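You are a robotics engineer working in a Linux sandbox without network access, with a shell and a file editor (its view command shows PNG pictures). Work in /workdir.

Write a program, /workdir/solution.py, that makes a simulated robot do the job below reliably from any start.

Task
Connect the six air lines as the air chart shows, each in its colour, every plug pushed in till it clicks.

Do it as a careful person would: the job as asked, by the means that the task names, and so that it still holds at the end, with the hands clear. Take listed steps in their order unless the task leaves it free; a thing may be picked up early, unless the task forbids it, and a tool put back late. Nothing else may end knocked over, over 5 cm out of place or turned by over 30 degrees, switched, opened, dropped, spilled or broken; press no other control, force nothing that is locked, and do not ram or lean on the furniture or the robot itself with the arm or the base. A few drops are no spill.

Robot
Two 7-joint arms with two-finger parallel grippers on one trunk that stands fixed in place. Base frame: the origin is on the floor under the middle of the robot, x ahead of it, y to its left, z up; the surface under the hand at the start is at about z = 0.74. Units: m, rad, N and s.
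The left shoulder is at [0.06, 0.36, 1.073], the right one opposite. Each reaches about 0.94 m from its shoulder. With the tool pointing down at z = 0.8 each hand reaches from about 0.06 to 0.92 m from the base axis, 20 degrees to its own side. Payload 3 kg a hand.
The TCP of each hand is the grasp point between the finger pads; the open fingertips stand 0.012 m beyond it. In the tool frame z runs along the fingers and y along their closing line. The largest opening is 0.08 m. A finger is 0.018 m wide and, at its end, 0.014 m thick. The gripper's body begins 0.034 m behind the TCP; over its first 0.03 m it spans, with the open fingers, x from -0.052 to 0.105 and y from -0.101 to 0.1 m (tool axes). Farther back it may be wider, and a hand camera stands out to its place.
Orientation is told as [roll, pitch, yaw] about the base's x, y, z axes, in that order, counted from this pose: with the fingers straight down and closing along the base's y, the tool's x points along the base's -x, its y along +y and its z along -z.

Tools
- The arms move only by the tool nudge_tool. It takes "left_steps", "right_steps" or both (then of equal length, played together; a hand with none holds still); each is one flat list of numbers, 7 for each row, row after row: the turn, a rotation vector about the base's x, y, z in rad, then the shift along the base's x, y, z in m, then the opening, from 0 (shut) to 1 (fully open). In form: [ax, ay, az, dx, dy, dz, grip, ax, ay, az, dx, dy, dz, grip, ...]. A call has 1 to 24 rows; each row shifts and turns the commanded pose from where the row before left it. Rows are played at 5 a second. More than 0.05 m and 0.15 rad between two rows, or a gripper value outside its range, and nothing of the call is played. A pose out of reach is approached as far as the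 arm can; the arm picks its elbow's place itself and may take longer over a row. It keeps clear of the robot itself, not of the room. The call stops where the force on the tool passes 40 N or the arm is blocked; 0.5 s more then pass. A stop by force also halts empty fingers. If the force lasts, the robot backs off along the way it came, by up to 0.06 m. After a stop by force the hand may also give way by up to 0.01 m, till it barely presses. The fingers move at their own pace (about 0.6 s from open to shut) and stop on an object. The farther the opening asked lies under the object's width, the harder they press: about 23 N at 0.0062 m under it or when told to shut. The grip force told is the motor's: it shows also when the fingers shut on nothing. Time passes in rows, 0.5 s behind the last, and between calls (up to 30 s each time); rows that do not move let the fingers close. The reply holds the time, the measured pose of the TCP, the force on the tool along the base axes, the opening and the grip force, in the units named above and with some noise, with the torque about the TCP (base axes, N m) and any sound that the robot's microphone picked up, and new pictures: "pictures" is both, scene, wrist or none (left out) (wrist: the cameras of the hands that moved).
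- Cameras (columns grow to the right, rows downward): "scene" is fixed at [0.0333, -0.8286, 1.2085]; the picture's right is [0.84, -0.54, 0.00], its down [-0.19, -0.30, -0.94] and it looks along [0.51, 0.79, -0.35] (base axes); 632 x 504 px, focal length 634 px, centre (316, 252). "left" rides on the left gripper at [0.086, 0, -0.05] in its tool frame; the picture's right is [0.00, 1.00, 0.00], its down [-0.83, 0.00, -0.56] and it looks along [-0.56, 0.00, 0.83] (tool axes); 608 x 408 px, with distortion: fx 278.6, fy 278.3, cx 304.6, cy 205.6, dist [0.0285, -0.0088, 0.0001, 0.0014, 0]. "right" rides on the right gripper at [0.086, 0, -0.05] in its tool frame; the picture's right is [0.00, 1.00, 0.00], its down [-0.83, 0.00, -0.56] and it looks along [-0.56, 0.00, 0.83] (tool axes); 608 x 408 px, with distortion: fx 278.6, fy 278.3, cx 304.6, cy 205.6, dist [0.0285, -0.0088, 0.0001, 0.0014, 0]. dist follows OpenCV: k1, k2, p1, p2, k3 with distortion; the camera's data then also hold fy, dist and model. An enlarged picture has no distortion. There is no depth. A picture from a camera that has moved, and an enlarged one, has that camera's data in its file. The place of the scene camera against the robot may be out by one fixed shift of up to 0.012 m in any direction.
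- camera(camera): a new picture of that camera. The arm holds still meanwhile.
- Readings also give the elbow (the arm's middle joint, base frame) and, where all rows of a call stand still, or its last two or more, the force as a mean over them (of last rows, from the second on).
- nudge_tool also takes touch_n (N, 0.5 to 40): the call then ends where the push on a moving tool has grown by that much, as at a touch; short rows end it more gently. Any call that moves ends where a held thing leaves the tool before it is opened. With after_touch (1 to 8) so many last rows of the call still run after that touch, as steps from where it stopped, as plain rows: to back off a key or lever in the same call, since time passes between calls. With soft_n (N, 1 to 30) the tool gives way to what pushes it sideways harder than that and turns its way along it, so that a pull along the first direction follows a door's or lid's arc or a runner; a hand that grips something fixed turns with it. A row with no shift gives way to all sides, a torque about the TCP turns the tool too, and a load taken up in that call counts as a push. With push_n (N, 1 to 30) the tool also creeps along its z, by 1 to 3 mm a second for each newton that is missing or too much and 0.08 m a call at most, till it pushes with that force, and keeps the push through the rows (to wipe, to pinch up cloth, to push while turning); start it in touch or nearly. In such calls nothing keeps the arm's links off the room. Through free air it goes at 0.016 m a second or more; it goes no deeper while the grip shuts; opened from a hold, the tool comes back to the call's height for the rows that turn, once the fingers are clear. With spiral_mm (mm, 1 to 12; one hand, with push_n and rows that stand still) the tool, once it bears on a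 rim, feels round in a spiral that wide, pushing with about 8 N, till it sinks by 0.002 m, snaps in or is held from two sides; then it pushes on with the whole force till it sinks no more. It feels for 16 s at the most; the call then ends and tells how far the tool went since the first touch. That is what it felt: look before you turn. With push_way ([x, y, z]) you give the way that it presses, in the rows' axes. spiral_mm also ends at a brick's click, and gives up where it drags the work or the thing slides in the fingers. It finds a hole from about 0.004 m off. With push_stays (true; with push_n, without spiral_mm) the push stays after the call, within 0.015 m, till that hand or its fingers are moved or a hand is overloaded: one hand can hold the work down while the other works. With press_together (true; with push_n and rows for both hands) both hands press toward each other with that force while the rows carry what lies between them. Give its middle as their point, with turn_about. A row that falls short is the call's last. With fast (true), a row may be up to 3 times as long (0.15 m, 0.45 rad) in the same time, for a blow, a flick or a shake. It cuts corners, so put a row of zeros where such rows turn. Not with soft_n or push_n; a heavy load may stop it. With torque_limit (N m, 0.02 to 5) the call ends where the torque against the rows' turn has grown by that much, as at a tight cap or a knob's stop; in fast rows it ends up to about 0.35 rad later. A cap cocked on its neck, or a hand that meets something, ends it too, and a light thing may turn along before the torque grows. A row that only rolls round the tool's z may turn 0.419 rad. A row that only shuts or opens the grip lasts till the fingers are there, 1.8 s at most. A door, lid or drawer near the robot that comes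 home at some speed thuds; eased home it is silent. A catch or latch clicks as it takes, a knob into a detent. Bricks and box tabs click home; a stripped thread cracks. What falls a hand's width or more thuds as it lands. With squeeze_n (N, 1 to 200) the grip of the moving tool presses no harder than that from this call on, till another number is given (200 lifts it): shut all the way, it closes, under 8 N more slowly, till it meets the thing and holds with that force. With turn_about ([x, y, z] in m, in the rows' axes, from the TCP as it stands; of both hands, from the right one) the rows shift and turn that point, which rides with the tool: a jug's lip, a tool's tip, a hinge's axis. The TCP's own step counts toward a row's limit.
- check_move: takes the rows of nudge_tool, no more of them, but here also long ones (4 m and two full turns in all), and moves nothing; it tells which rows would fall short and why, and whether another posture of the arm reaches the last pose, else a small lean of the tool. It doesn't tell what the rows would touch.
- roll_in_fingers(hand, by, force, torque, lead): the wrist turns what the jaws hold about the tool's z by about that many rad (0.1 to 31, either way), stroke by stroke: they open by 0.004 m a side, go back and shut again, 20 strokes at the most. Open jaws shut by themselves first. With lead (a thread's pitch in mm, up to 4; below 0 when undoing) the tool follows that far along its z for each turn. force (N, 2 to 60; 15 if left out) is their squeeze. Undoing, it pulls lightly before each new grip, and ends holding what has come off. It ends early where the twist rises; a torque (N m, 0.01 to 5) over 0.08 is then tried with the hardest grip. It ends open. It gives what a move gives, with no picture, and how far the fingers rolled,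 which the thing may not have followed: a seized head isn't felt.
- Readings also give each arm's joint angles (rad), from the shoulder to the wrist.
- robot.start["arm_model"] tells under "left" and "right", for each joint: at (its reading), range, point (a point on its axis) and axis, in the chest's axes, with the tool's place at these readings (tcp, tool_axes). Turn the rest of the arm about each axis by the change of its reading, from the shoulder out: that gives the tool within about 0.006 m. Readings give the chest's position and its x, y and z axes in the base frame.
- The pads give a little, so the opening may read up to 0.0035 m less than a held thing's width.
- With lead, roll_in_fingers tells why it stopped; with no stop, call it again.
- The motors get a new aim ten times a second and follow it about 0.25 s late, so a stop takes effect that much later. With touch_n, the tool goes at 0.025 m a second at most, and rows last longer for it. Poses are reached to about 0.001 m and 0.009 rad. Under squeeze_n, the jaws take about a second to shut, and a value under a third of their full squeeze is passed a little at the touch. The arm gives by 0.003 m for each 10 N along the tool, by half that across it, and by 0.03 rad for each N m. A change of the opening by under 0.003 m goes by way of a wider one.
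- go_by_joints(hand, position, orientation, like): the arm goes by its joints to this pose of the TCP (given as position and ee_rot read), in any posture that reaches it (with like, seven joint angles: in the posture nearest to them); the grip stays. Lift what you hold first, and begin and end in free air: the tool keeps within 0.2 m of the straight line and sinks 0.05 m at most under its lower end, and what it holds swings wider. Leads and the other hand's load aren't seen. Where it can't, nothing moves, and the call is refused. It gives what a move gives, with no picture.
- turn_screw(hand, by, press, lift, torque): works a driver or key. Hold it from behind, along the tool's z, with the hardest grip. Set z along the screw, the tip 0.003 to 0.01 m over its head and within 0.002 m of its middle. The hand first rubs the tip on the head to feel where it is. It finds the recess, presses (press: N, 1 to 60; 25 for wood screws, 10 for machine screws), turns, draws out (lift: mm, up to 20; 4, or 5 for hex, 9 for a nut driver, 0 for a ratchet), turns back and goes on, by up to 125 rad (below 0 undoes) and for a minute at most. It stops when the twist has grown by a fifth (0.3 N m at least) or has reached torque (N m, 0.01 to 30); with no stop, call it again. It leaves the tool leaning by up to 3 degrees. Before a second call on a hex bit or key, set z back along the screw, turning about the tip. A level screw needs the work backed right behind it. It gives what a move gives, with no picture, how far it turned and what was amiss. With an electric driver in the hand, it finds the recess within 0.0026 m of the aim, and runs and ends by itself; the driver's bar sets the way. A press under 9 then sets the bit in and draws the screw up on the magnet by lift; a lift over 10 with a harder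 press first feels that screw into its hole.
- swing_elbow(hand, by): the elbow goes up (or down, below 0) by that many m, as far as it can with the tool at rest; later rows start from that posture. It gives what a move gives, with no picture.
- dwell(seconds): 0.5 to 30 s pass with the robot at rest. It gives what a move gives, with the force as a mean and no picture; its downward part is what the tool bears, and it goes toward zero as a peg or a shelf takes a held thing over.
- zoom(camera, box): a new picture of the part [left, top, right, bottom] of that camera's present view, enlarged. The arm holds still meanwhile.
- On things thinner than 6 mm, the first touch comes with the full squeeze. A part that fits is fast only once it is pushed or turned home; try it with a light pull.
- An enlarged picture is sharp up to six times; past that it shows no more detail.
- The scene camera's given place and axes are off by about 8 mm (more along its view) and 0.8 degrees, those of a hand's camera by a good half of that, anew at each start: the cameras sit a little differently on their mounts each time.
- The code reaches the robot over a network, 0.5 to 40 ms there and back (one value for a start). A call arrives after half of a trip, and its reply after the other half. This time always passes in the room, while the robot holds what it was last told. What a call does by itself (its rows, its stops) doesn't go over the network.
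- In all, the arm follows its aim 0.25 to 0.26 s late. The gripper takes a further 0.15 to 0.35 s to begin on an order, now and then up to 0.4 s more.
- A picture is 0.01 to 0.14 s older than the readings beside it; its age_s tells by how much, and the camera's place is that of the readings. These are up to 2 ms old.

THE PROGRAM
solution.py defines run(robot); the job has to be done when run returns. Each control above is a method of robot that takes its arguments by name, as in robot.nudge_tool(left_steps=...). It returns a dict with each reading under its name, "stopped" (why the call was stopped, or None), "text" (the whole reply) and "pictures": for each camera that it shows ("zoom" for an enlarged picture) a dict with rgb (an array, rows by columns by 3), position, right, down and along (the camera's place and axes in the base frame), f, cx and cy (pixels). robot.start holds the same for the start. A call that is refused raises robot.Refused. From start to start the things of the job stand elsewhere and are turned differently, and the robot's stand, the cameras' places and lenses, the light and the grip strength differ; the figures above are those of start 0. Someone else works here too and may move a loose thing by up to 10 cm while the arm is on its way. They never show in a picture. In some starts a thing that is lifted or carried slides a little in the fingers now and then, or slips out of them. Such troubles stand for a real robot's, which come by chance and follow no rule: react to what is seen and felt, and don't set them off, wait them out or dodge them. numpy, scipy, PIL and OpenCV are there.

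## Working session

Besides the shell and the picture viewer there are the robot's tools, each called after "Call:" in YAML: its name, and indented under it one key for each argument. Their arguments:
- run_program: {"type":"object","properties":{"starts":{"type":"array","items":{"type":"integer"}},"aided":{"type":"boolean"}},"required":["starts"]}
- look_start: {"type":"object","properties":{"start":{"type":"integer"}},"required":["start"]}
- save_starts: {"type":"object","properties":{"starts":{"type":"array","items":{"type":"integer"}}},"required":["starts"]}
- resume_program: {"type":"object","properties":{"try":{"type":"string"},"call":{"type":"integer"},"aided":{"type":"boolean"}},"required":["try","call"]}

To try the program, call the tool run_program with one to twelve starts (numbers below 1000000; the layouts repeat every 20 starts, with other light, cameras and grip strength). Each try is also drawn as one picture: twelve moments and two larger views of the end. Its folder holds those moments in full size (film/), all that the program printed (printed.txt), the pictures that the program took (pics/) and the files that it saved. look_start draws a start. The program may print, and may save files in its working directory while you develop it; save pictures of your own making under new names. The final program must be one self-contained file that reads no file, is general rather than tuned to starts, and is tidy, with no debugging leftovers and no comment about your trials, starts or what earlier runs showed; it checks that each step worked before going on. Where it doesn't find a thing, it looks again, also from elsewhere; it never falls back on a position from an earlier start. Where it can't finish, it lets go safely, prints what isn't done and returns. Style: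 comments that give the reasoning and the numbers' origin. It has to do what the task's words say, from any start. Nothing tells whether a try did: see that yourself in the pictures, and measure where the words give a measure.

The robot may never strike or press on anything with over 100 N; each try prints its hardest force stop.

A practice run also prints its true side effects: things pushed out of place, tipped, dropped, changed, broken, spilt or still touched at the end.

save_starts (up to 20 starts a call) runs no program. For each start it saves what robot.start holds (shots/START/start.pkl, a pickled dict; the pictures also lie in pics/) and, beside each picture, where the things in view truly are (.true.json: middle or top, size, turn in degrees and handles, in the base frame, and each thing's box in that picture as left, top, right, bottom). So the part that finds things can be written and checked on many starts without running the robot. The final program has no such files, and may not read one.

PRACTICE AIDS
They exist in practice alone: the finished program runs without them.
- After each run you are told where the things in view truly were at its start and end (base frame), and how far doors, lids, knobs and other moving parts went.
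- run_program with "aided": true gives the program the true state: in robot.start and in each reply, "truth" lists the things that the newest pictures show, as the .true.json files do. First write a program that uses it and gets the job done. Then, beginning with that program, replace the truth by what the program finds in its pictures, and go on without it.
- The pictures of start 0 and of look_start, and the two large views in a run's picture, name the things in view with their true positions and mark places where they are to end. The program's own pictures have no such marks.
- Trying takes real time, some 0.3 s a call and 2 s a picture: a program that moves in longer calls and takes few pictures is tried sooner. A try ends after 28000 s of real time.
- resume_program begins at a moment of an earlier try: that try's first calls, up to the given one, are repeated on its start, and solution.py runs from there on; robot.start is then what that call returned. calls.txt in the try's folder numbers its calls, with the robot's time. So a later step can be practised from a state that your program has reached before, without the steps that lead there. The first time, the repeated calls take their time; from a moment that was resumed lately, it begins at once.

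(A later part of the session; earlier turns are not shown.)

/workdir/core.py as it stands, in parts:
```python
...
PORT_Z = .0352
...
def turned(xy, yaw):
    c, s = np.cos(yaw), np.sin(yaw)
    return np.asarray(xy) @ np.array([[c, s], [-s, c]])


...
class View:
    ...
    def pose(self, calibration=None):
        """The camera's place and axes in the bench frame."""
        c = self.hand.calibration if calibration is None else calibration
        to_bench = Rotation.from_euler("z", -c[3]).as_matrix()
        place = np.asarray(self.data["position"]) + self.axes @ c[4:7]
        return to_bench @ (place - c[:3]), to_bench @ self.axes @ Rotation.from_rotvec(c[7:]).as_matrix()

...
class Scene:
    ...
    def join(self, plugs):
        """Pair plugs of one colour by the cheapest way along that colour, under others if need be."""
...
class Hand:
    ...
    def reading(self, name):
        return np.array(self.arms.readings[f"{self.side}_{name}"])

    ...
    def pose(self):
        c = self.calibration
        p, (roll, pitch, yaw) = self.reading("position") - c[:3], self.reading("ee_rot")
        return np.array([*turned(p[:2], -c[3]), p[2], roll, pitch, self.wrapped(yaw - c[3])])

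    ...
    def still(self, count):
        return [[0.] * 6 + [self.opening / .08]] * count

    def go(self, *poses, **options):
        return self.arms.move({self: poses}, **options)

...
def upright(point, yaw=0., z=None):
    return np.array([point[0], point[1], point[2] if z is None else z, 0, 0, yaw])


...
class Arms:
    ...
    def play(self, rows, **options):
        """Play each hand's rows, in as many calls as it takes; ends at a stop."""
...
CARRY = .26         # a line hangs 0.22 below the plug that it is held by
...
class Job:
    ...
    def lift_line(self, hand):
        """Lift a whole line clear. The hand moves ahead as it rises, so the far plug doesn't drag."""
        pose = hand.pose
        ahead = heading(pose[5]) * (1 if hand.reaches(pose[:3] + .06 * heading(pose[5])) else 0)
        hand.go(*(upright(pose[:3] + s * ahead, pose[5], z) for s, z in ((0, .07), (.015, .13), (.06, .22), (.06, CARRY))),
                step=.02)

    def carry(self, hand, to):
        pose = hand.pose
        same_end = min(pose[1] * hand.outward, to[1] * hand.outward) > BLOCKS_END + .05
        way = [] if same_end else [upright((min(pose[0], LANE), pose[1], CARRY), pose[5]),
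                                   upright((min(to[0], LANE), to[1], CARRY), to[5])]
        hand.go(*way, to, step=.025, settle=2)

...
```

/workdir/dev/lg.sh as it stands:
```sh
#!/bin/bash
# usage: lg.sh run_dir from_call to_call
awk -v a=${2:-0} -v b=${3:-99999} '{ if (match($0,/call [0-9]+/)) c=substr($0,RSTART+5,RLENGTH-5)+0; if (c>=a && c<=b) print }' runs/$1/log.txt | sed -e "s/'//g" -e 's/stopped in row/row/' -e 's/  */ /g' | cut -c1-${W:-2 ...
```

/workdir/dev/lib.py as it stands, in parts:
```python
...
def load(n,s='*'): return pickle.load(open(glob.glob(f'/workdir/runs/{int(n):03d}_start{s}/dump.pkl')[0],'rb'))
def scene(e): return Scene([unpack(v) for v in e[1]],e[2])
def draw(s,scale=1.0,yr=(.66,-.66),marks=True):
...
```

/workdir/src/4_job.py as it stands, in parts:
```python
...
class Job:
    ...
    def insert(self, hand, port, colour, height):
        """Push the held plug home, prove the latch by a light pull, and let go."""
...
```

View /workdir/v/w.png

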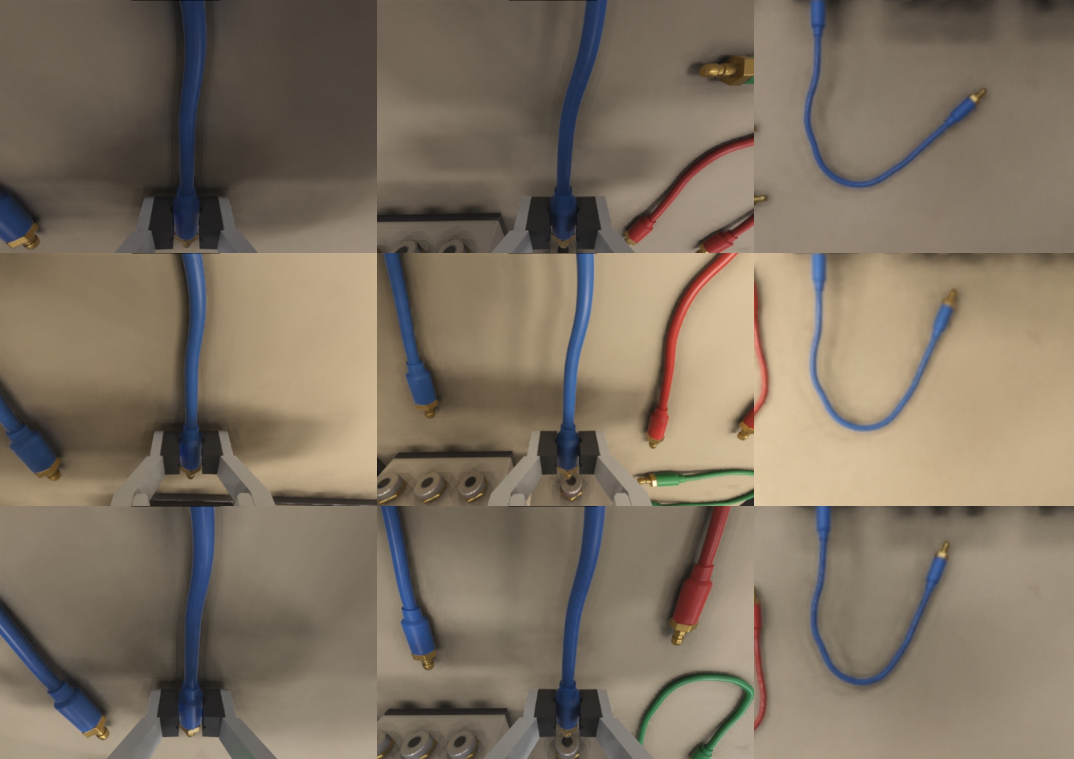

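```bash
cd /workdir; grep -E "^cal" runs/009_start*/log.txt; cat > dev/exp.sh <<'E'
#!/bin/bash
# exp.sh file : solution = core + dev wrapper pieces + experiment
cd /workdir; cat src/[1-5]*.py > core.py; cat core.py dev/exp_head.py $1 > solution.py; python -m py_compile solution.py
E
chmod +x dev/exp.sh; cat > dev/exp_head.py <<'E'

np.set_printoptions(suppress=True, linewidth=200, precision=4)
def setup(robot, cl, cr):
    j = Job(robot); j.left.calibration = np.array(cl); j.right.calibration = np.array(cr)
    return j
def tr(j, h, colour, tag, cam='scene'):
    r = j.arms.robot.camera(camera=cam); p = h.pose
    out = []
    for t in r['truth']:
        if 'plug' in t['name'] and t['name'].startswith(colour):
            c = np.array(t['centre']) - np.r_[h.calibration[:2], .74] - [p[0], p[1], 0]
            if np.linalg.norm(c[:2]) < .25: out.append(((c * 1000).round().astype(int).tolist(), int(t['yaw'] + 90), int(t['tilt'] - 90)))
    print(tag, (p[:3] * 1000).round(), out)
E
cat > dev/e1.py <<'E'
def run(robot):
    j = setup(robot, CAL, CAL); h = j.left; h.opening = 0; y = .35
    j.lift_line(h); j.carry(h, upright((-.11, y - .06, CARRY)))
    tr(j, h, 'blue', 'hang')
    for p in ((-.11, y - .06, .21), (-.113, y - .04, .177), (-.117, y - .02, .143), (-.12, y, .11), (-.12, y, .055), (-.09, y, .05), (-.06, y, .05), (-.036, y, .043)):
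        h.go(upright(p), step=.015); tr(j, h, 'blue', 'a')
    h.go(upright((-.1, y, .05)), upright((-.11, y - .06, CARRY)), step=.02, settle=6)
    tr(j, h, 'blue', 'hang')
    for p in ((-.11, y - .06, .21), (-.113, y - .04, .177), (-.117, y - .02, .143), (-.12, y, .11), (-.12, y, .055), (-.09, y, .05), (-.06, y, .05), (-.036, y, .043)):
        h.go(upright(p), step=.015); tr(j, h, 'blue', 'b')
E
python - <<'E'
import re
l=[x for x in open('/workdir/runs/009_start2/log.txt') if x.startswith('cal left')][-1]
c=[float(x) for x in re.findall(r'-?\d+\.\d*',l)]
open('/workdir/dev/e1.py','a').write(f'CAL={c}\n')
E
dev/exp.sh dev/e1.py
```

```text
runs/009_start0/log.txt:cal left True [ 0.5537 -0.0994  0.7413  0.0016  0.0008 -0.0022  0.0087  0.0117  0.0037  0.0013]
runs/009_start0/log.txt:cal right True [ 0.5524 -0.1002  0.7407 -0.0002  0.0005  0.0045  0.0082 -0.0099 -0.0007  0.0001]
runs/009_start1/log.txt:cal left True [ 0.6019 -0.0014  0.7414 -0.0061 -0.0017  0.0021  0.0022  0.008   0.0045  0.0022]
runs/009_start1/log.txt:cal right True [ 0.6015 -0.0005  0.7404  0.0023 -0.0033  0.0005  0.0007  0.005   0.0021  0.0053]
runs/009_start2/log.txt:cal left True [ 0.651   0.0491  0.7406 -0.0063 -0.0012  0.0011 -0.0048 -0.0002  0.0057  0.0035]
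runs/009_start2/log.txt:cal right True [ 0.6522  0.0505  0.7401  0.0006  0.0047 -0.001  -0.01    0.0043  0.0027  0.0029]
runs/009_start3/log.txt:cal left True [ 0.6024 -0.0505  0.7419 -0.003   0.0064  0.0034  0.0072 -0.0003 -0.0035  0.0024]
runs/009_start3/log.txt:cal right True [ 0.6033 -0.0501  0.7417 -0.0021  0.0007  0.008  -0.0018  0.0029 -0.0071  0.0051]
```

Call:
resume_program:
  try: "009_start2"
  call: 46
  aided: true

```text
start 2: the program ran to its end; ended at 141 s after 37 calls; force stops 0; side effects: al blue1 line a is still touched; picture: runs/010_start2/film.png
truly, at the start (base frame, m): blue air line middle [0.513, 0.108, 0.744]; blue air plug middle [0.599, 0.16, 0.747], turned -86.0 degrees; blue air plug middle [0.606, 0.07, 0.747], turned -86.0 degrees; red air line middle [0.545, 0.487, 0.744]; red air plug middle [0.641, 0.513, 0.747], turned -102.0 degrees; red air plug middle [0.623, 0.425, 0.747], turned -101.0 degrees; green air line middle [0.43, 0.385, 0.744]; green air plug middle [0.53, 0.398, 0.747], turned -110.0 degrees; green air plug middle [0.499, 0.313, 0.747], turned -110.0 degrees; red air line middle [0.403, -0.057, 0.743]; red air plug middle [0.499, -0.028, 0.748], turned -100.0 degrees; red air plug middle [0.483, -0.118, 0.747], turned -101.0 degrees; green air line middle [0.509, -0.224, 0.744]; green air plug middle [0.59, -0.165, 0.747], turned -81.0 degrees; green air plug middle [0.604, -0.254, 0.747], turned -81.0 degrees; yellow air line middle [0.513, -0.04, 0.744]
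truly, at the end (base frame, m): blue air line middle [0.513, 0.363, 0.755]; blue air plug middle [0.627, 0.398, 0.775], turned -91.0 degrees; blue air plug middle [0.55, 0.256, 0.747], turned -134.0 degrees; red air line middle [0.53, 0.506, 0.744]; red air plug middle [0.613, 0.553, 0.747], turned -89.0 degrees; red air plug middle [0.626, 0.475, 0.747], turned -83.0 degrees; red air line middle [0.403, -0.057, 0.743]; red air plug middle [0.499, -0.028, 0.748], turned -100.0 degrees; red air plug middle [0.483, -0.118, 0.747], turned -101.0 degrees; green air line middle [0.509, -0.224, 0.744]; green air plug middle [0.59, -0.165, 0.747], turned -81.0 degrees; green air plug middle [0.604, -0.254, 0.747], turned -81.0 degrees; yellow air line middle [0.513, -0.04, 0.744]; yellow air plug middle [0.584, 0.031, 0.747], turned -71.0 degrees; yellow air plug middle [0.612, -0.054, 0.747], turned -71.0 degrees
hang [-110.  291.  257.] [([13, 1, 250], 0, 0), ([-52, -62, 59], -75, -55)]
a [-110.  288.  213.] [([13, 0, 206], 0, 1), ([-57, -61, 21], -71, -55)]
a [-113.  309.  178.] [([13, 0, 171], 0, 0), ([-55, -82, 18], -60, -44)]
a [-117.  331.  142.] [([13, 0, 136], 0, 0), ([-38, -105, 13], -50, -26)]
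a [-120.  350.  109.] [([13, 0, 102], 0, 0), ([-34, -122, 10], -41, -17)]
a [-121.  349.   57.] [([13, 1, 50], 0, 0), ([-24, -123, 7], -27, 0)]
a [-90. 351.  48.] [([12, 0, 41], 0, 0), ([-42, -131, 7], -33, 0)]
a [-60. 349.  50.] [([13, 1, 43], 0, 1), ([-55, -138, 7], -41, 0)]
a [-37. 349.  43.] [([13, 1, 36], 0, 0), ([-64, -143, 7], -45, 0)]
hang [-109.  291.  259.] [([13, 1, 252], 0, 0), ([-63, -55, 55], -80, -61)]
b [-109.  290.  210.] [([12, 1, 204], 0, 1), ([-57, -65, 21], -70, -55)]
b [-114.  311.  176.] [([13, 0, 169], 0, 0), ([-53, -83, 18], -58, -44)]
b [-117.  331.  144.] [([13, 0, 137], 0, 0), ([-36, -104, 13], -48, -27)]
b [-120.  349.  111.] [([13, 1, 104], 0, 0), ([-32, -119, 10], -41, -16)]
b [-119.  350.   57.] [([13, 1, 50], -1, 1), ([-25, -123, 7], -27, 0)]
b [-92. 351.  48.] [([13, 1, 41], 0, 0), ([-39, -130, 7], -33, 0)]
b [-60. 350.  51.] [([13, 0, 44], 0, 1), ([-54, -138, 7], -40, 0)]
b [-37. 349.  42.] [([13, 0, 35], -1, 0), ([-64, -142, 7], -44, 0)]
```

```bash
cd /workdir; tail -1 dev/e1.py > /tmp/cal; cat > dev/e2.py <<'E'
def run(robot):
    j = setup(robot, CAL, CAL); h = j.left; h.opening = 0; y = .35
    j.lift_line(h)
    start = h.pose
    V = {0: (.06, .015, ((-.11, y - .06, .21), (-.12, y, .11), (-.12, y, .055), (-.06, y, .05))),
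         1: (.12, .015, ((-.11, y - .12, .21), (-.11, y - .07, .17), (-.11, y - .02, .11), (-.11, y, .06), (-.06, y, .05))),
         2: (.06, .007, ((-.11, y - .06, .21), (-.12, y, .11), (-.12, y, .055), (-.06, y, .05)))}
    for k, (v, wait) in enumerate(((0, 0), (0, 0), (0, 1), (0, 2), (0, 3), (1, 0), (1, 1), (1, 2), (1, 3), (2, 0), (2, 2))):
        dy, step, path = V[v]
        if k:
            h.go(upright((-.1, y, .05)), upright((-.11, y - .06, CARRY)), upright((-.07, y - .1, CARRY)), start, step=.03, settle=8)
        j.carry(h, upright((-.11, y - dy, CARRY)))
        if wait: j.arms.play({h: h.still(wait)})
        h.go(*[upright(p) for p in path], step=step)
        h.go(upright((-.037, y, .043)), step=.015)
        tr(j, h, 'blue', f'v{v} w{wait}')
E
cat /tmp/cal >> dev/e2.py; dev/exp.sh dev/e2.py
```

```text
(no output)
```

Call:
resume_program:
  try: "009_start2"
  call: 46
  aided: true

```text
start 2: the program ran to its end; ended at 291 s after 74 calls; force stops 0; side effects: al blue1 line a is still touched; picture: runs/011_start2/film.png
truly, at the start (base frame, m): blue air line middle [0.513, 0.108, 0.744]; blue air plug middle [0.599, 0.16, 0.747], turned -86.0 degrees; blue air plug middle [0.606, 0.07, 0.747], turned -86.0 degrees; red air line middle [0.545, 0.487, 0.744]; red air plug middle [0.641, 0.513, 0.747], turned -102.0 degrees; red air plug middle [0.623, 0.425, 0.747], turned -101.0 degrees; green air line middle [0.43, 0.385, 0.744]; green air plug middle [0.53, 0.398, 0.747], turned -110.0 degrees; green air plug middle [0.499, 0.313, 0.747], turned -110.0 degrees; red air line middle [0.403, -0.057, 0.743]; red air plug middle [0.499, -0.028, 0.748], turned -100.0 degrees; red air plug middle [0.483, -0.118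, 0.747], turned -101.0 degrees; green air line middle [0.509, -0.224, 0.744]; green air plug middle [0.59, -0.165, 0.747], turned -81.0 degrees; green air plug middle [0.604, -0.254, 0.747], turned -81.0 degrees; yellow air line middle [0.513, -0.04, 0.744]
truly, at the end (base frame, m): blue air line middle [0.531, 0.361, 0.756]; blue air plug middle [0.627, 0.399, 0.775], turned -91.0 degrees; blue air plug middle [0.611, 0.305, 0.747], turned -96.0 degrees; red air line middle [0.53, 0.506, 0.744]; red air plug middle [0.613, 0.553, 0.747], turned -89.0 degrees; red air plug middle [0.626, 0.475, 0.747], turned -83.0 degrees; red air line middle [0.403, -0.057, 0.743]; red air plug middle [0.499, -0.028, 0.748], turned -100.0 degrees; red air plug middle [0.483, -0.118, 0.747], turned -101.0 degrees; green air line middle [0.509, -0.224, 0.744]; green air plug middle [0.59, -0.165, 0.747], turned -81.0 degrees; green air plug middle [0.604, -0.254, 0.747], turned -81.0 degrees; yellow air line middle [0.513, -0.04, 0.744]; yellow air plug middle [0.584, 0.031, 0.747], turned -71.0 degrees; yellow air plug middle [0.612, -0.054, 0.747], turned -71.0 degrees
v0 w0 [-36. 351.  45.] [([13, 0, 38], 0, 0), ([-24, -117, 7], -22, 0)]
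v0 w0 [-37. 351.  42.] [([13, 0, 36], 0, 0), ([-26, -119, 7], -23, 0)]
v0 w1 [-35. 349.  43.] [([12, 0, 36], 0, 0), ([-18, -112, 7], -18, 0)]
v0 w2 [-36. 350.  42.] [([12, 0, 35], 0, 1), ([-21, -115, 7], -20, 0)]
v0 w3 [-38. 350.  42.] [([13, 0, 36], 0, 1), ([-20, -113, 7], -19, 0)]
v1 w0 [-38. 350.  43.] [([13, 0, 36], -1, 0), ([-14, -107, 7], -15, 0)]
v1 w1 [-36. 351.  44.] [([12, 0, 37], -1, 1), ([-19, -113, 7], -19, 0)]
v1 w2 [-37. 350.  44.] [([13, 0, 37], 0, 1), ([-11, -105, 7], -13, 0)]
v1 w3 [-37. 350.  45.] [([13, 0, 37], 0, 1), ([-15, -109, 7], -16, 0)]
v2 w0 [-36. 350.  43.] [([12, 0, 36], 0, 1), ([-5, -98, 7], -8, 0)]
v2 w2 [-37. 350.  42.] [([13, 0, 35], -1, 0), ([-3, -94, 7], -6, 0)]
```

```bash
cd /workdir; cat > dev/e2.py <<'E'
def run(robot):
    j = setup(robot, CAL, CAL); h = j.left; h.opening = 0; y = .35
    j.lift_line(h)
    def G(*path, step=.015): h.go(*[upright(p) for p in path], step=step)
    def up():
        h.go(upright((-.1, y, .05)), upright((-.11, y - .06, CARRY)), step=.02, settle=2)
    j.carry(h, upright((-.11, y - .06, CARRY)))
    G((-.11, y - .06, .21), (-.12, y, .11), (-.12, y, .055)); tr(j, h, 'blue', 'cont down')
    tr(j, h, 'blue', 'again')
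    G((-.037, y, .043)); tr(j, h, 'blue', '  cont push')
    tr(j, h, 'blue', 'again')
    up()
    for p in ((-.11, y - .06, .21), (-.113, y - .04, .177), (-.117, y - .02, .143), (-.12, y, .11), (-.12, y, .055)): G(p)
    tr(j, h, 'blue', 'staged down')
    G((-.037, y, .043)); tr(j, h, 'blue', '  cont push')
    up()
    G((-.11, y - .06, .21), (-.12, y, .11), (-.12, y, .055)); tr(j, h, 'blue', 'cont down')
    for p in ((-.09, y, .05), (-.06, y, .05), (-.037, y, .043)): G(p); tr(j, h, 'blue', '  staged push')
    up()
    G((-.11, y - .06, .21), (-.12, y, .11), (-.12, y, .055), (-.037, y, .043));  tr(j, h, 'blue', 'all cont')
E
cat /tmp/cal >> dev/e2.py; dev/exp.sh dev/e2.py
```

```text
(no output)
```

Call:
resume_program:
  try: "009_start2"
  call: 46
  aided: true

```text
start 2: the program ran to its end; ended at 155 s after 29 calls; force stops 0; side effects: al blue1 line a is still touched; picture: runs/012_start2/film.png
truly, at the start (base frame, m): blue air line middle [0.513, 0.108, 0.744]; blue air plug middle [0.599, 0.16, 0.747], turned -86.0 degrees; blue air plug middle [0.606, 0.07, 0.747], turned -86.0 degrees; red air line middle [0.545, 0.487, 0.744]; red air plug middle [0.641, 0.513, 0.747], turned -102.0 degrees; red air plug middle [0.623, 0.425, 0.747], turned -101.0 degrees; green air line middle [0.43, 0.385, 0.744]; green air plug middle [0.53, 0.398, 0.747], turned -110.0 degrees; green air plug middle [0.499, 0.313, 0.747], turned -110.0 degrees; red air line middle [0.403, -0.057, 0.743]; red air plug middle [0.499, -0.028, 0.748], turned -100.0 degrees; red air plug middle [0.483, -0.118, 0.747], turned -101.0 degrees; green air line middle [0.509, -0.224, 0.744]; green air plug middle [0.59, -0.165, 0.747], turned -81.0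 degrees; green air plug middle [0.604, -0.254, 0.747], turned -81.0 degrees; yellow air line middle [0.513, -0.04, 0.744]
truly, at the end (base frame, m): blue air line middle [0.524, 0.361, 0.756]; blue air plug middle [0.626, 0.399, 0.776], turned -90.0 degrees; blue air plug middle [0.591, 0.282, 0.747], turned -111.0 degrees; red air line middle [0.53, 0.506, 0.744]; red air plug middle [0.613, 0.553, 0.747], turned -89.0 degrees; red air plug middle [0.626, 0.475, 0.747], turned -83.0 degrees; red air line middle [0.403, -0.057, 0.743]; red air plug middle [0.499, -0.028, 0.748], turned -100.0 degrees; red air plug middle [0.483, -0.118, 0.747], turned -101.0 degrees; green air line middle [0.509, -0.224, 0.744]; green air plug middle [0.59, -0.165, 0.747], turned -81.0 degrees; green air plug middle [0.604, -0.254, 0.747], turned -81.0 degrees; yellow air line middle [0.513, -0.04, 0.744]; yellow air plug middle [0.584, 0.031, 0.747], turned -71.0 degrees; yellow air plug middle [0.612, -0.054, 0.747], turned -71.0 degrees
cont down [-119.  347.   59.] [([13, 1, 52], 0, 1), ([19, -83, 7], 0, 0)]
again [-119.  347.   59.] [([13, 1, 52], 0, 1), ([19, -83, 7], 0, 0)]
  cont push [-38. 352.  41.] [([13, 0, 34], 0, 0), ([-20, -117, 7], -21, 0)]
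again [-38. 352.  41.] [([13, 0, 35], 0, 0), ([-20, -117, 7], -21, 0)]
staged down [-119.  351.   56.] [([13, 1, 49], 0, 0), ([17, -86, 7], -1, 0)]
  cont push [-38. 349.  42.] [([13, 0, 35], 0, 1), ([-20, -114, 7], -20, 0)]
cont down [-120.  350.   55.] [([13, 1, 48], 0, 1), ([18, -88, 7], -2, 0)]
  staged push [-90. 351.  50.] [([13, 0, 43], -1, 0), ([-3, -96, 7], -8, 0)]
  staged push [-59. 350.  49.] [([12, 0, 42], 0, 0), ([-13, -110, 7], -16, 0)]
  staged push [-37. 349.  43.] [([13, 0, 36], -1, 1), ([-23, -117, 7], -22, 0)]
all cont [-37. 350.  43.] [([12, 0, 36], 0, 0), ([-23, -117, 7], -21, 0)]
```

```bash
cd /workdir; cat > dev/e2.py <<'E'
def run(robot):
    j = setup(robot, CAL, CAL); h = j.left; h.opening = 0; y = .35
    j.lift_line(h)
    def G(*path, step=.015): h.go(*[upright(p) for p in path], step=step)
    def up():
        h.go(upright((-.1, y, .05)), upright((-.11, y - .06, CARRY)), step=.02, settle=2)
    j.carry(h, upright((-.11, y - .06, CARRY)))
    G((-.11, y - .06, .21), (-.12, y, .11), (-.12, y, .055)); tr(j, h, 'blue', 'cont down')
    up(); tr(j, h, 'blue', 'hang')
    for p in ((-.11, y - .06, .21), (-.113, y - .04, .177), (-.117, y - .02, .143), (-.12, y, .11), (-.12, y, .055), (-.09, y, .05), (-.06, y, .05), (-.036, y, .043)):
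        G(p); tr(j, h, 'blue', 'b')
    up()
    G((-.11, y - .06, .21), (-.12, y, .11), (-.12, y, .055)); tr(j, h, 'blue', 'cont down')
    G((-.06, y, .05)); tr(j, h, 'blue', 'push', 'left')
E
cat /tmp/cal >> dev/e2.py; dev/exp.sh dev/e2.py; cat runs/010_start2/calls.txt | cut -c1-150 | sed -n 44,60p
```

```text
44 109.4 s nudge_tool
45 110.5 s nudge_tool
46 110.5 s camera
47 114.3 s nudge_tool
48 117.6 s nudge_tool
49 117.6 s camera
50 119.0 s nudge_tool
51 119.0 s camera
52 120.1 s nudge_tool
53 120.1 s camera
54 121.3 s nudge_tool
55 121.3 s camera
56 122.4 s nudge_tool
57 122.4 s camera
58 123.9 s nudge_tool
59 123.9 s camera
60 125.1 s nudge_tool
```

Call:
resume_program:
  try: "009_start2"
  call: 46
  aided: true

```text
start 2: the program ran to its end; ended at 143 s after 27 calls; force stops 0; side effects: al blue1 line a is still touched; picture: runs/013_start2/film.png
truly, at the start (base frame, m): blue air line middle [0.513, 0.108, 0.744]; blue air plug middle [0.599, 0.16, 0.747], turned -86.0 degrees; blue air plug middle [0.606, 0.07, 0.747], turned -86.0 degrees; red air line middle [0.545, 0.487, 0.744]; red air plug middle [0.641, 0.513, 0.747], turned -102.0 degrees; red air plug middle [0.623, 0.425, 0.747], turned -101.0 degrees; green air line middle [0.43, 0.385, 0.744]; green air plug middle [0.53, 0.398, 0.747], turned -110.0 degrees; green air plug middle [0.499, 0.313, 0.747], turned -110.0 degrees; red air line middle [0.403, -0.057, 0.743]; red air plug middle [0.499, -0.028, 0.748], turned -100.0 degrees; red air plug middle [0.483, -0.118, 0.747], turned -101.0 degrees; green air line middle [0.509, -0.224, 0.744]; green air plug middle [0.59, -0.165, 0.747], turned -81.0 degrees; green air plug middle [0.604, -0.254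, 0.747], turned -81.0 degrees; yellow air line middle [0.513, -0.04, 0.744]
truly, at the end (base frame, m): blue air line middle [0.493, 0.363, 0.759]; blue air plug middle [0.604, 0.398, 0.784], turned -90.0 degrees; blue air plug middle [0.537, 0.261, 0.747], turned -130.0 degrees; red air line middle [0.53, 0.506, 0.744]; red air plug middle [0.613, 0.553, 0.747], turned -89.0 degrees; red air plug middle [0.626, 0.475, 0.747], turned -83.0 degrees; green air line middle [0.738, 0.583, 0.744]; green air plug middle [0.785, 0.499, 0.747], turned -179.0 degrees; green air plug middle [0.711, 0.49, 0.747], turned -171.0 degrees; red air line middle [0.403, -0.057, 0.743]; red air plug middle [0.499, -0.028, 0.748], turned -100.0 degrees; red air plug middle [0.483, -0.118, 0.747], turned -101.0 degrees; green air line middle [0.509, -0.224, 0.744]; green air plug middle [0.59, -0.165, 0.747], turned -81.0 degrees; green air plug middle [0.604, -0.254, 0.747], turned -81.0 degrees; yellow air line middle [0.513, -0.04, 0.744]
cont down [-119.  347.   59.] [([12, 1, 52], 0, 0), ([19, -82, 7], 0, 0)]
hang [-111.  293.  258.] [([13, 0, 251], 0, 0), ([-67, -50, 52], -82, -62)]
b [-110.  287.  211.] [([13, 1, 204], 0, 1), ([-56, -64, 21], -70, -56)]
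b [-113.  311.  176.] [([13, 1, 169], 0, 0), ([-54, -85, 18], -60, -44)]
b [-117.  329.  145.] [([12, 0, 138], 0, 1), ([-36, -104, 13], -48, -27)]
b [-120.  351.  108.] [([13, 1, 101], 0, 1), ([-33, -122, 9], -41, -14)]
b [-120.  351.   55.] [([12, 1, 48], 0, 0), ([-32, -122, 7], -29, 0)]
b [-91. 349.  51.] [([13, 0, 44], 0, 0), ([-41, -131, 7], -34, 0)]
b [-60. 350.  50.] [([13, 1, 43], 0, 0), ([-55, -139, 7], -41, 0)]
b [-37. 351.  43.] [([13, 0, 36], 0, 0), ([-65, -144, 7], -46, 0)]
cont down [-121.  351.   53.] [([13, 1, 46], 0, 0), ([-30, -121, 7], -28, 0)]
push [-60. 349.  51.] [([13, 0, 44], 0, 1), ([-54, -137, 7], -40, 0)]
```

```bash
cd /workdir; cat > dev/e2.py <<'E'
def run(robot):
    j = setup(robot, CAL, CAL); h = j.left; h.opening = 0; y = .35
    j.lift_line(h)
    def G(*path, step=.015): h.go(*[upright(p) for p in path], step=step)
    def up():
        h.go(upright((-.1, y, .05)), upright((-.11, y - .06, CARRY)), step=.02, settle=2)
    def down(): G((-.11, y - .06, .21), (-.12, y, .11), (-.12, y, .055)); tr(j, h, 'blue', 'down')
    def push(): G((-.037, y, .043)); tr(j, h, 'blue', '   push')
    j.carry(h, upright((-.11, y - .06, CARRY)))
    down(); up(); down(); up(); down(); push(); up(); down(); push(); up(); down(); up(); down(); push(); up(); down(); push()
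    j.arms.robot.dwell(seconds=10); tr(j, h, 'blue', 'dwell')
E
cat /tmp/cal >> dev/e2.py; dev/exp.sh dev/e2.py
```

```text
(no output)
```

Call:
resume_program:
  try: "009_start2"
  call: 46
  aided: true

```text
start 2: the program ran to its end; ended at 183 s after 32 calls; force stops 0; side effects: al blue1 line a is still touched; picture: runs/014_start2/film.png
truly, at the start (base frame, m): blue air line middle [0.513, 0.108, 0.744]; blue air plug middle [0.599, 0.16, 0.747], turned -86.0 degrees; blue air plug middle [0.606, 0.07, 0.747], turned -86.0 degrees; red air line middle [0.545, 0.487, 0.744]; red air plug middle [0.641, 0.513, 0.747], turned -102.0 degrees; red air plug middle [0.623, 0.425, 0.747], turned -101.0 degrees; green air line middle [0.43, 0.385, 0.744]; green air plug middle [0.53, 0.398, 0.747], turned -110.0 degrees; green air plug middle [0.499, 0.313, 0.747], turned -110.0 degrees; red air line middle [0.403, -0.057, 0.743]; red air plug middle [0.499, -0.028, 0.748], turned -100.0 degrees; red air plug middle [0.483, -0.118, 0.747], turned -101.0 degrees; green air line middle [0.509, -0.224, 0.744]; green air plug middle [0.59, -0.165, 0.747], turned -81.0 degrees; green air plug middle [0.604, -0.254, 0.747], turned -81.0 degrees; yellow air line middle [0.513, -0.04, 0.744]
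truly, at the end (base frame, m): blue air line middle [0.514, 0.364, 0.756]; blue air plug middle [0.628, 0.398, 0.776], turned -91.0 degrees; blue air plug middle [0.549, 0.256, 0.747], turned -135.0 degrees; red air line middle [0.53, 0.506, 0.744]; red air plug middle [0.613, 0.553, 0.747], turned -89.0 degrees; red air plug middle [0.626, 0.475, 0.747], turned -83.0 degrees; red air line middle [0.403, -0.057, 0.743]; red air plug middle [0.499, -0.028, 0.748], turned -100.0 degrees; red air plug middle [0.483, -0.118, 0.747], turned -101.0 degrees; green air line middle [0.509, -0.224, 0.744]; green air plug middle [0.59, -0.165, 0.747], turned -81.0 degrees; green air plug middle [0.604, -0.254, 0.747], turned -81.0 degrees; yellow air line middle [0.513, -0.04, 0.744]; yellow air plug middle [0.584, 0.031, 0.747], turned -71.0 degrees; yellow air plug middle [0.612, -0.054, 0.747], turned -71.0 degrees
down [-118.  347.   58.] [([12, 1, 52], 0, 0), ([18, -87, 7], -2, 0)]
down [-118.  349.   56.] [([12, 0, 49], 0, 0), ([-24, -124, 7], -26, 0)]
down [-120.  353.   57.] [([13, 1, 50], 0, 1), ([-25, -124, 7], -26, 0)]
   push [-37. 350.  41.] [([13, 0, 34], -1, 0), ([-65, -143, 7], -45, 0)]
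down [-118.  352.   54.] [([12, 1, 47], 0, 0), ([-32, -123, 7], -29, 0)]
   push [-38. 348.  43.] [([13, 0, 36], -1, 1), ([-68, -143, 7], -47, 0)]
down [-121.  350.   55.] [([13, 1, 48], 0, 0), ([-23, -124, 7], -27, 0)]
down [-119.  348.   53.] [([13, 1, 47], 0, 1), ([-25, -123, 7], -27, 0)]
   push [-38. 350.  46.] [([12, 1, 39], -1, 0), ([-69, -143, 7], -47, 0)]
down [-121.  351.   55.] [([13, 1, 48], 0, 1), ([-24, -122, 7], -26, 0)]
   push [-36. 349.  43.] [([13, 0, 36], -1, 0), ([-66, -142, 7], -45, 0)]
dwell [-36. 349.  43.] [([13, 0, 36], -1, 0), ([-66, -142, 7], -45, 0)]
```

```bash
cd /workdir; cat > dev/e2.py <<'E'
def run(robot):
    j = setup(robot, CAL, CAL); h = j.left; h.opening = 0; y = .35
    z = h.pose[2] + PORT_Z - .007
    j.lift_line(h)
    def G(*path, step=.015): h.go(*[upright(p) for p in path], step=step)
    j.carry(h, upright((-.11, y - .06, CARRY)))
    G((-.11, y - .06, .21), (-.12, y, .11), (-.12, y, .055), (-.046, y, z))
    for x in (-.04, -.037, -.036): G((x, y, z))
    def nud(d, n=1):
        r = j.arms.play({h: [[0, 0, 0, d, 0, 0, 0]] * n + h.still(3)})
        print(d * n, (h.pose[:3] * 1000).round(1), h.reading('contact_force'), r.get('heard', ''), r['stopped'] or '')
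    nud(.002, 2); nud(.002); nud(.002); nud(.002); nud(.001); nud(.001); nud(.001); nud(.001)
    for k in range(4): nud(-.001)
    nud(.001, 4)
    for k in range(6): nud(.0007)
    for k in range(7): nud(-.001)
E
cat /tmp/cal >> dev/e2.py; dev/exp.sh dev/e2.py
```

```text
(no output)
```

Call:
resume_program:
  try: "009_start2"
  call: 46

```text
start 2: the program ran to its end; ended at 160 s after 32 calls; force stops 0; side effects: al blue1 line a is still touched; picture: runs/015_start2/film.png
truly, at the start (base frame, m): blue air line middle [0.513, 0.108, 0.744]; blue air plug middle [0.599, 0.16, 0.747], turned -86.0 degrees; blue air plug middle [0.606, 0.07, 0.747], turned -86.0 degrees; red air line middle [0.545, 0.487, 0.744]; red air plug middle [0.641, 0.513, 0.747], turned -102.0 degrees; red air plug middle [0.623, 0.425, 0.747], turned -101.0 degrees; green air line middle [0.43, 0.385, 0.744]; green air plug middle [0.53, 0.398, 0.747], turned -110.0 degrees; green air plug middle [0.499, 0.313, 0.747], turned -110.0 degrees; red air line middle [0.403, -0.057, 0.743]; red air plug middle [0.499, -0.028, 0.748], turned -100.0 degrees; red air plug middle [0.483, -0.118, 0.747], turned -101.0 degrees; green air line middle [0.509, -0.224, 0.744]; green air plug middle [0.59, -0.165, 0.747], turned -81.0 degrees; green air plug middle [0.604, -0.254, 0.747], turned -81.0 degrees; yellow air line middle [0.513, -0.04, 0.744]
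truly, at the end (base frame, m): blue air line middle [0.535, 0.363, 0.755]; blue air plug middle [0.64, 0.4, 0.775], turned -90.0 degrees; blue air plug middle [0.596, 0.278, 0.747], turned -116.0 degrees; red air line middle [0.53, 0.506, 0.744]; red air plug middle [0.613, 0.553, 0.747], turned -89.0 degrees; red air plug middle [0.626, 0.475, 0.747], turned -83.0 degrees; green air line middle [0.738, 0.583, 0.744]; red air line middle [0.403, -0.057, 0.743]; red air plug middle [0.499, -0.028, 0.748], turned -100.0 degrees; red air plug middle [0.483, -0.118, 0.747], turned -101.0 degrees; green air line middle [0.509, -0.224, 0.744]; green air plug middle [0.59, -0.165, 0.747], turned -81.0 degrees; green air plug middle [0.604, -0.254, 0.747], turned -81.0 degrees; yellow air line middle [0.513, -0.04, 0.744]; yellow air plug middle [0.584, 0.031, 0.747], turned -71.0 degrees; yellow air plug middle [0.612, -0.054, 0.747], turned -71.0 degrees
0.004 [-32.8 350.4  42.2] [-1.4  2.  -1.8]  
0.002 [-31.4 350.4  42.1] [-2.6  2.2 -0.1]  
0.002 [-29.6 350.5  42.2] [-3.4  0.8 -0.5]  
0.002 [-28.3 350.4  42.2] [-4.   1.4  0.2]  
0.001 [-27.9 350.5  42.3] [-5.5  1.7  1.1]  
0.001 [-26.8 350.6  42.4] [-5.5  1.4  0.5]  
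0.001 [-26.5 350.6  42.4] [-8.5  0.3  0.7]  
0.001 [-25.7 350.7  42.1] [-9.   2.2  0.1]  
-0.001 [-25.7 350.8  42.1] [-7.4  0.2  0. ]  
-0.001 [-25.7 350.8  42.1] [-5.   0.5 -1.5]  
-0.001 [-25.7 350.9  42.1] [-2.2 -0.8 -2.6]  
-0.001 [-25.7 351.   42.1] [ 2.3 -1.3 -4.5]  
0.004 [-25.7 350.9  42.1] [-11.7   0.5   2.7]  
0.0007 [-25.7 350.9  42.1] [-11.4   0.1   2.5]  
0.0007 [-24.  350.9  42.1] [-8.9  0.7  2.6]  
0.0007 [-23.9 350.8  42.2] [-9.3  1.8  0. ]  
0.0007 [-22.5 350.9  42.3] [-6.8  1.2  0.1] snap 
0.0007 [-22.4 350.9  42.4] [-8.7  1.3  0.7]  
0.0007 [-22.4 350.9  42.4] [-8.5  1.9 -0.4]  
-0.001 [-22.4 350.9  42.4] [-9.2  1.1 -0.6]  
-0.001 [-22.4 351.   42.3] [-2.3  0.8 -2.5]  
-0.001 [-22.4 351.1  42.5] [ 0.5  0.1 -6.5]  
-0.001 [-22.4 351.1  42.4] [ 0.5 -1.1 -3.3]  
-0.001 [-22.4 351.1  42.3] [ 3.5  0.2 -3.1]  
-0.001 [-22.5 351.   42.3] [ 8.4  0.8 -4.1]  
-0.001 [-23.7 351.   42.1] [ 9.4  0.9 -3.8]
```

```bash
cd /workdir; cat > dev/t1.py <<'E'
import sys; sys.path.insert(0,'dev')
from lib import *
D=load(9,1)
ims=[]
for i in (6,10):
    s=scene(D[i]); ims.append(draw(s,1.,(.62,-.4))[30:])
    print([(l.colour[0],[round(p.misfit,2) for p in l.plugs]) for l in s.lines])
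cv2.imwrite('v/w.png',np.vstack(ims))
E
python dev/t1.py; dev/lg.sh 009_start3 50 75
```

```text
[('r', [np.float64(0.02), np.float64(0.02)]), ('r', [np.float64(0.01), np.float64(0.01)]), ('g', [np.float64(0.02), np.float64(0.01)]), ('g', [np.float64(0.03), np.float64(0.02)]), ('b', [np.float64(0.03), np.float64(0.04)]), ('y', [np.float64(0.04), np.float64(0.05)]), ('y', [np.float64(0.19), np.float64(0.21)])]
[('r', [np.float64(0.01), np.float64(0.01)]), ('r', [np.float64(0.02), np.float64(0.02)]), ('g', [np.float64(0.03), np.float64(0.03)]), ('g', [np.float64(0.02)]), ('g', [np.float64(0.02)]), ('b', [np.float64(0.03), np.float64(0.03)]), ('y', [np.float64(0.03), np.float64(0.05)]), ('y', [np.float64(0.17)])]
LOOK call 50 t 130.5 dump 12 r(-72,488,-4)(-77,399,-4) | r(-80,-181,-36)(-132,-254,-36) | g(-43,-308,-5)(-52,-398,-5) | g(128,508,-2)(133,438,6) | b(-93,202,-49) | y(-28,16,-26)(-68,-64,-27)
 draw_back
 hose blue [-0.1222 0.234 0.003 ] -0.8242 0.031 [-0.1218 0.2343 0.003 ] dump 13
 took call 56 [-0.1211 0.2336 0.0134 0.002 0. -0.824 ] w 0.0049 []
LOOK call 62 t 151.4 dump 15 r(-73,489,-1)(-77,400,-2) | r(-80,-181,-36)(-132,-254,-36) | g(-44,-309,-5)(-52,-398,-5) | g(128,508,-2)(132,438,6) | b(-96,202,-48) | y(-26,15,-27)(-68,-64,-28)
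 located (b, [-96.5, 203.1, 6.4], -49, 1, 0.004) dump 16 [(b, [-0.0964, 0.2035, 0.007], -49.0, 0)]
 took call 69 [-0.1037 0.2089 0.0119 -0.001 0. -0.85 ] w 0.0121 [(b, [-0.0974, 0.2025, 0.007], -49.0, 0)]
 insert call 71 [-0.0548 0.2688 0.0798 0. -0.003 -0.001 ] w 0.0121 [(b, [-0.0454, 0.2685, 0.075], 0.0, 0)]
 push from [-0.0357 0.2696 0.0408 0.002 0. 0. ]
```

View /workdir/v/w.png

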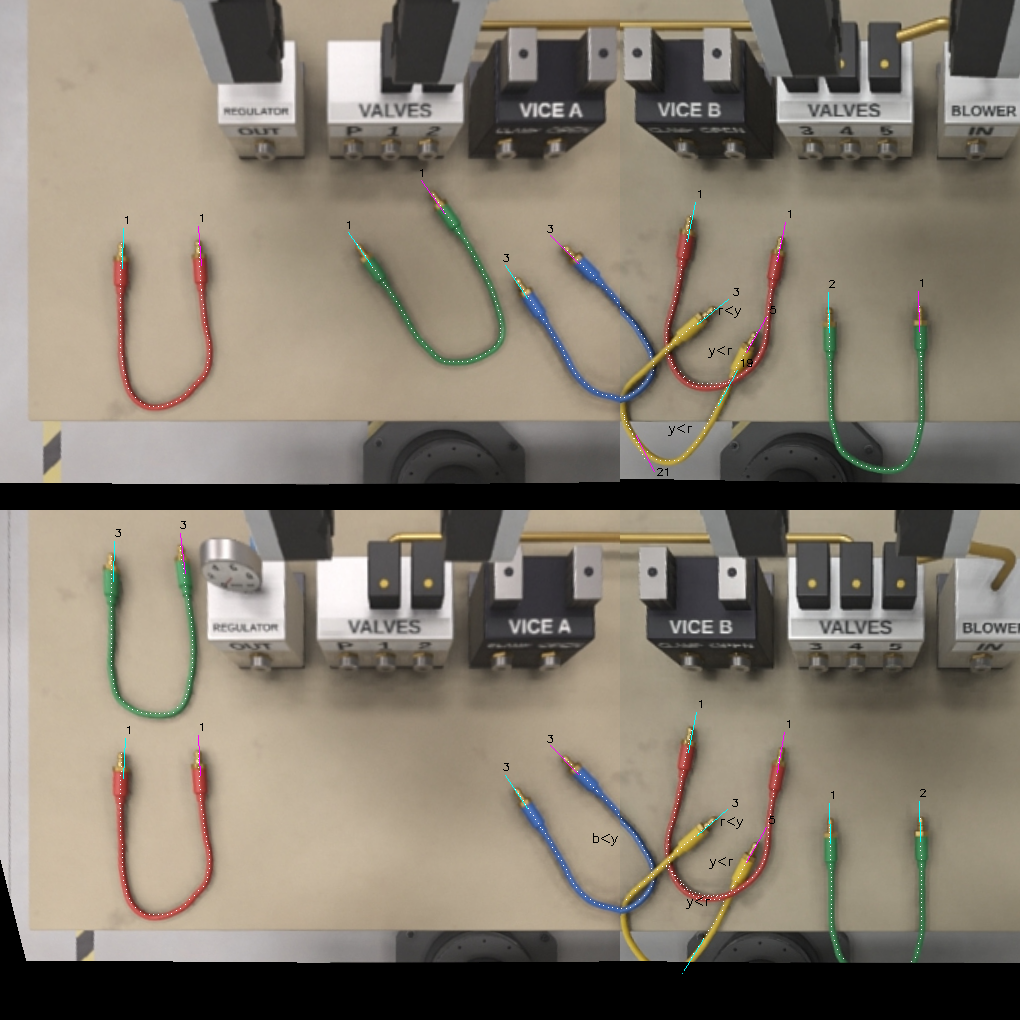

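```bash
cd /workdir; dev/lg.sh 009_start3 26 49; grep -h took runs/009_start*/log.txt | awk '{print $6}' | tr '\n' ' '; cat > dev/t1.py <<'E'
import sys; sys.path.insert(0,'dev')
from lib import *
for s in range(4):
    D=load(9,s); o=[]
    for i,e in enumerate(D):
        if e[0]=='inhand' and e[3]:
            c=e[1][0]['cal']; t=min(e[3],key=lambda t:np.linalg.norm(np.array(t[1])-e[2][:3]))
            cl=D[1][1][0]['cal']
            p=np.array(t[1])+np.r_[cl[:2],.74]-c[:3]; p[:2]=turned(p[:2],-c[3]); d=p-e[2][:3]; d[:2]=turned(d[:2],-e[2][5])
            o.append(e[4][0]+'(%.1f %.1f %.1f %d)'%(*(d*1000),t[3]))
    print(s,' '.join(o))
E
python dev/t1.py
```

```text
 took call 31 [-0.1718 0.1044 0.0136 -0.002 0.005 0.403 ] w 0.0117 [(b, [-0.1624, 0.1085, 0.007], 23.0, 0)]
 insert call 35 [-0.0621 0.3496 0.0485 0. 0.001 -0.004 ] w 0.0117 [(b, [-0.0504, 0.3495, 0.042], 0.0, 0)]
 push from [-0.0364 0.3505 0.043 0.002 0.002 0.005 ]
 call 40 t 108.2 [the left went: [0.006, 0.0, 0.0004], heard: snap, row 4 (left hand): sank; ] F [-0.6, -0.3, -1.5] w 0.0117 p [0.582, 0.2999, 0.7849]
 push to [-0.0215 0.3504 0.043 -0.005 0.016 0.005 ]
 call 41 t 109.4 [row 4 (left hand): touch; ] F [-0.4, -0.2, -0.4] w 0.0117 p [0.582, 0.2999, 0.7849]
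LOOK call 44 t 114.7 dump 10 r(-73,489,-1)(-77,399,-3) | r(-80,-181,-37)(-132,-254,-37) | g(-44,-309,-6)(-52,-398,-5) | g(128,509,-2)(133,438,6) | b(-93,202,-48) | y(-28,16,-26)(-67,-65,-28)
 located (b, [-92.6, 202.3, 5.1], -48, 0, 0.006) dump 11 [(b, [-0.0934, 0.2035, 0.007], -48.0, 0)]
MISHAP call 49 a finger came down on something beside the blue line
0.0133 0.0128 0.0129 0.5101 0.0126 0.0132 0.0128 0.0134 0.0135 0.0142 0.0127 0.0134 0.0128 0.0143 -0.4615 0.014 0.0127 0.0141 0.0137 0.0137 0.0133 0.0146 0.0147 0.0128 0.5093 0.0133 0.0132 0.0134 0.0127 -0.4597 0.0125 0.0123 0.0143 0.0134 0.0136 0.0136 0.0127 0.0146 0.0121 0.4613 0.0133 0.0149 0.0145 0.014 0.0142 0.0141 0.0129 0.0141 0.0132 0.0123 0.0133 0.0136 0.0134 0.0119 0.0123 0.014 0.0126 0.512 0.014 0.0129 0.0125 0.0135 0.0121 0 t(7.8 0.1 -7.6 0) t(8.7 0.5 -7.1 0) i(8.6 0.3 -7.2 0) t(10.6 0.4 -7.2 0) i(11.0 -0.3 -7.9 -1) t(9.3 0.1 -7.7 0) i(9.3 -0.1 -8.5 0) t(8.8 -0.0 -6.9 0) i(9.3 -0.2 -7.3 -1) t(10.2 -0.2 -7.5 0) i(10.5 0.1 -8.2 1) t(11.1 0.3 -7.1 0) i(11.5 0.3 -7.9 0) t(8.9 0.1 -7.2 0) t(9.7 0.0 -6.4 0) i(9.9 0.1 -7.4 0) t(10.0 -0.5 -7.1 0) i(10.2 -0.2 -7.9 0) t(9.7 0.3 -6.5 0) i(9.6 -0.1 -6.4 0) t(9.6 -0.2 -9.0 0) i(9.1 0.1 -8.7 0)
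1 t(9.8 -0.0 -7.1 0) t(8.7 -0.2 -8.5 0) t(9.2 0.7 -8.1 -3) i(8.7 0.3 -7.4 -3) t(8.2 -0.4 -8.1 0) i(9.1 -0.1 -8.8 0) t(10.2 0.2 -6.7 1) t(8.6 0.5 -9.1 0) i(9.2 0.1 -9.5 0) t(8.8 -0.3 -7.2 0) i(8.6 0.5 -7.6 0) t(8.2 -0.3 -8.1 0) i(8.3 0.4 -8.3 1) t(8.7 0.4 -7.7 0) i(8.4 0.6 -8.3 0) t(9.1 0.2 -6.6 0) t(10.6 0.1 -5.8 2) i(11.2 -0.2 -6.2 2) t(10.5 -0.4 -6.1 -1) i(10.4 0.3 -6.3 -1) t(9.0 0.6 -6.3 0) i(9.4 -0.0 -6.5 0) t(9.4 -0.3 -5.9 0) i(9.0 0.4 -5.9 0)
2 t(9.9 0.4 -7.0 0) t(7.8 0.4 -7.2 0) t(10.7 0.1 -7.2 0) i(11.2 -0.3 -7.4 0) t(10.1 -0.2 -6.3 0) i(10.7 0.6 -7.2 0) t(10.5 0.4 -8.2 0) i(9.8 -0.1 -8.1 1) t(10.5 0.5 -5.7 0) i(9.9 -0.6 -6.0 0) t(9.6 0.4 -8.4 0) i(9.2 0.1 -8.4 0) t(10.4 -0.3 -7.9 0) i(10.5 0.1 -7.2 0) t(10.4 0.4 -8.0 0) t(14.1 -0.1 -7.6 0) t(8.1 -0.4 -7.3 0) i(8.6 -0.0 -7.5 0) t(11.5 -0.7 -7.2 0) i(11.4 -0.1 -7.9 0) t(11.3 -0.4 -6.0 0) i(11.5 -0.3 -6.2 0) t(10.2 0.2 -7.2 0) i(10.3 -0.4 -7.0 0)
3 t(8.8 -0.5 -8.2 0) t(9.7 -0.2 -8.5 0) i(10.6 -0.2 -8.4 0) t(8.8 -0.2 -6.8 0) i(8.5 -0.4 -6.7 0) t(8.4 0.1 -8.9 0) i(8.9 0.4 -9.5 0) t(7.2 0.1 -7.5 1) i(6.5 -0.3 -7.3 1) t(8.0 0.2 -9.2 0) i(7.9 0.3 -9.4 0) t(7.4 -0.2 -9.9 0) i(7.5 -0.4 -9.5 0) t(10.1 -0.1 -7.6 0) i(9.7 -0.3 -7.7 0) t(8.8 -0.6 -7.2 0) i(9.1 0.2 -7.6 0) t(10.3 0.2 -8.2 0) i(10.3 0.4 -8.3 4)
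```

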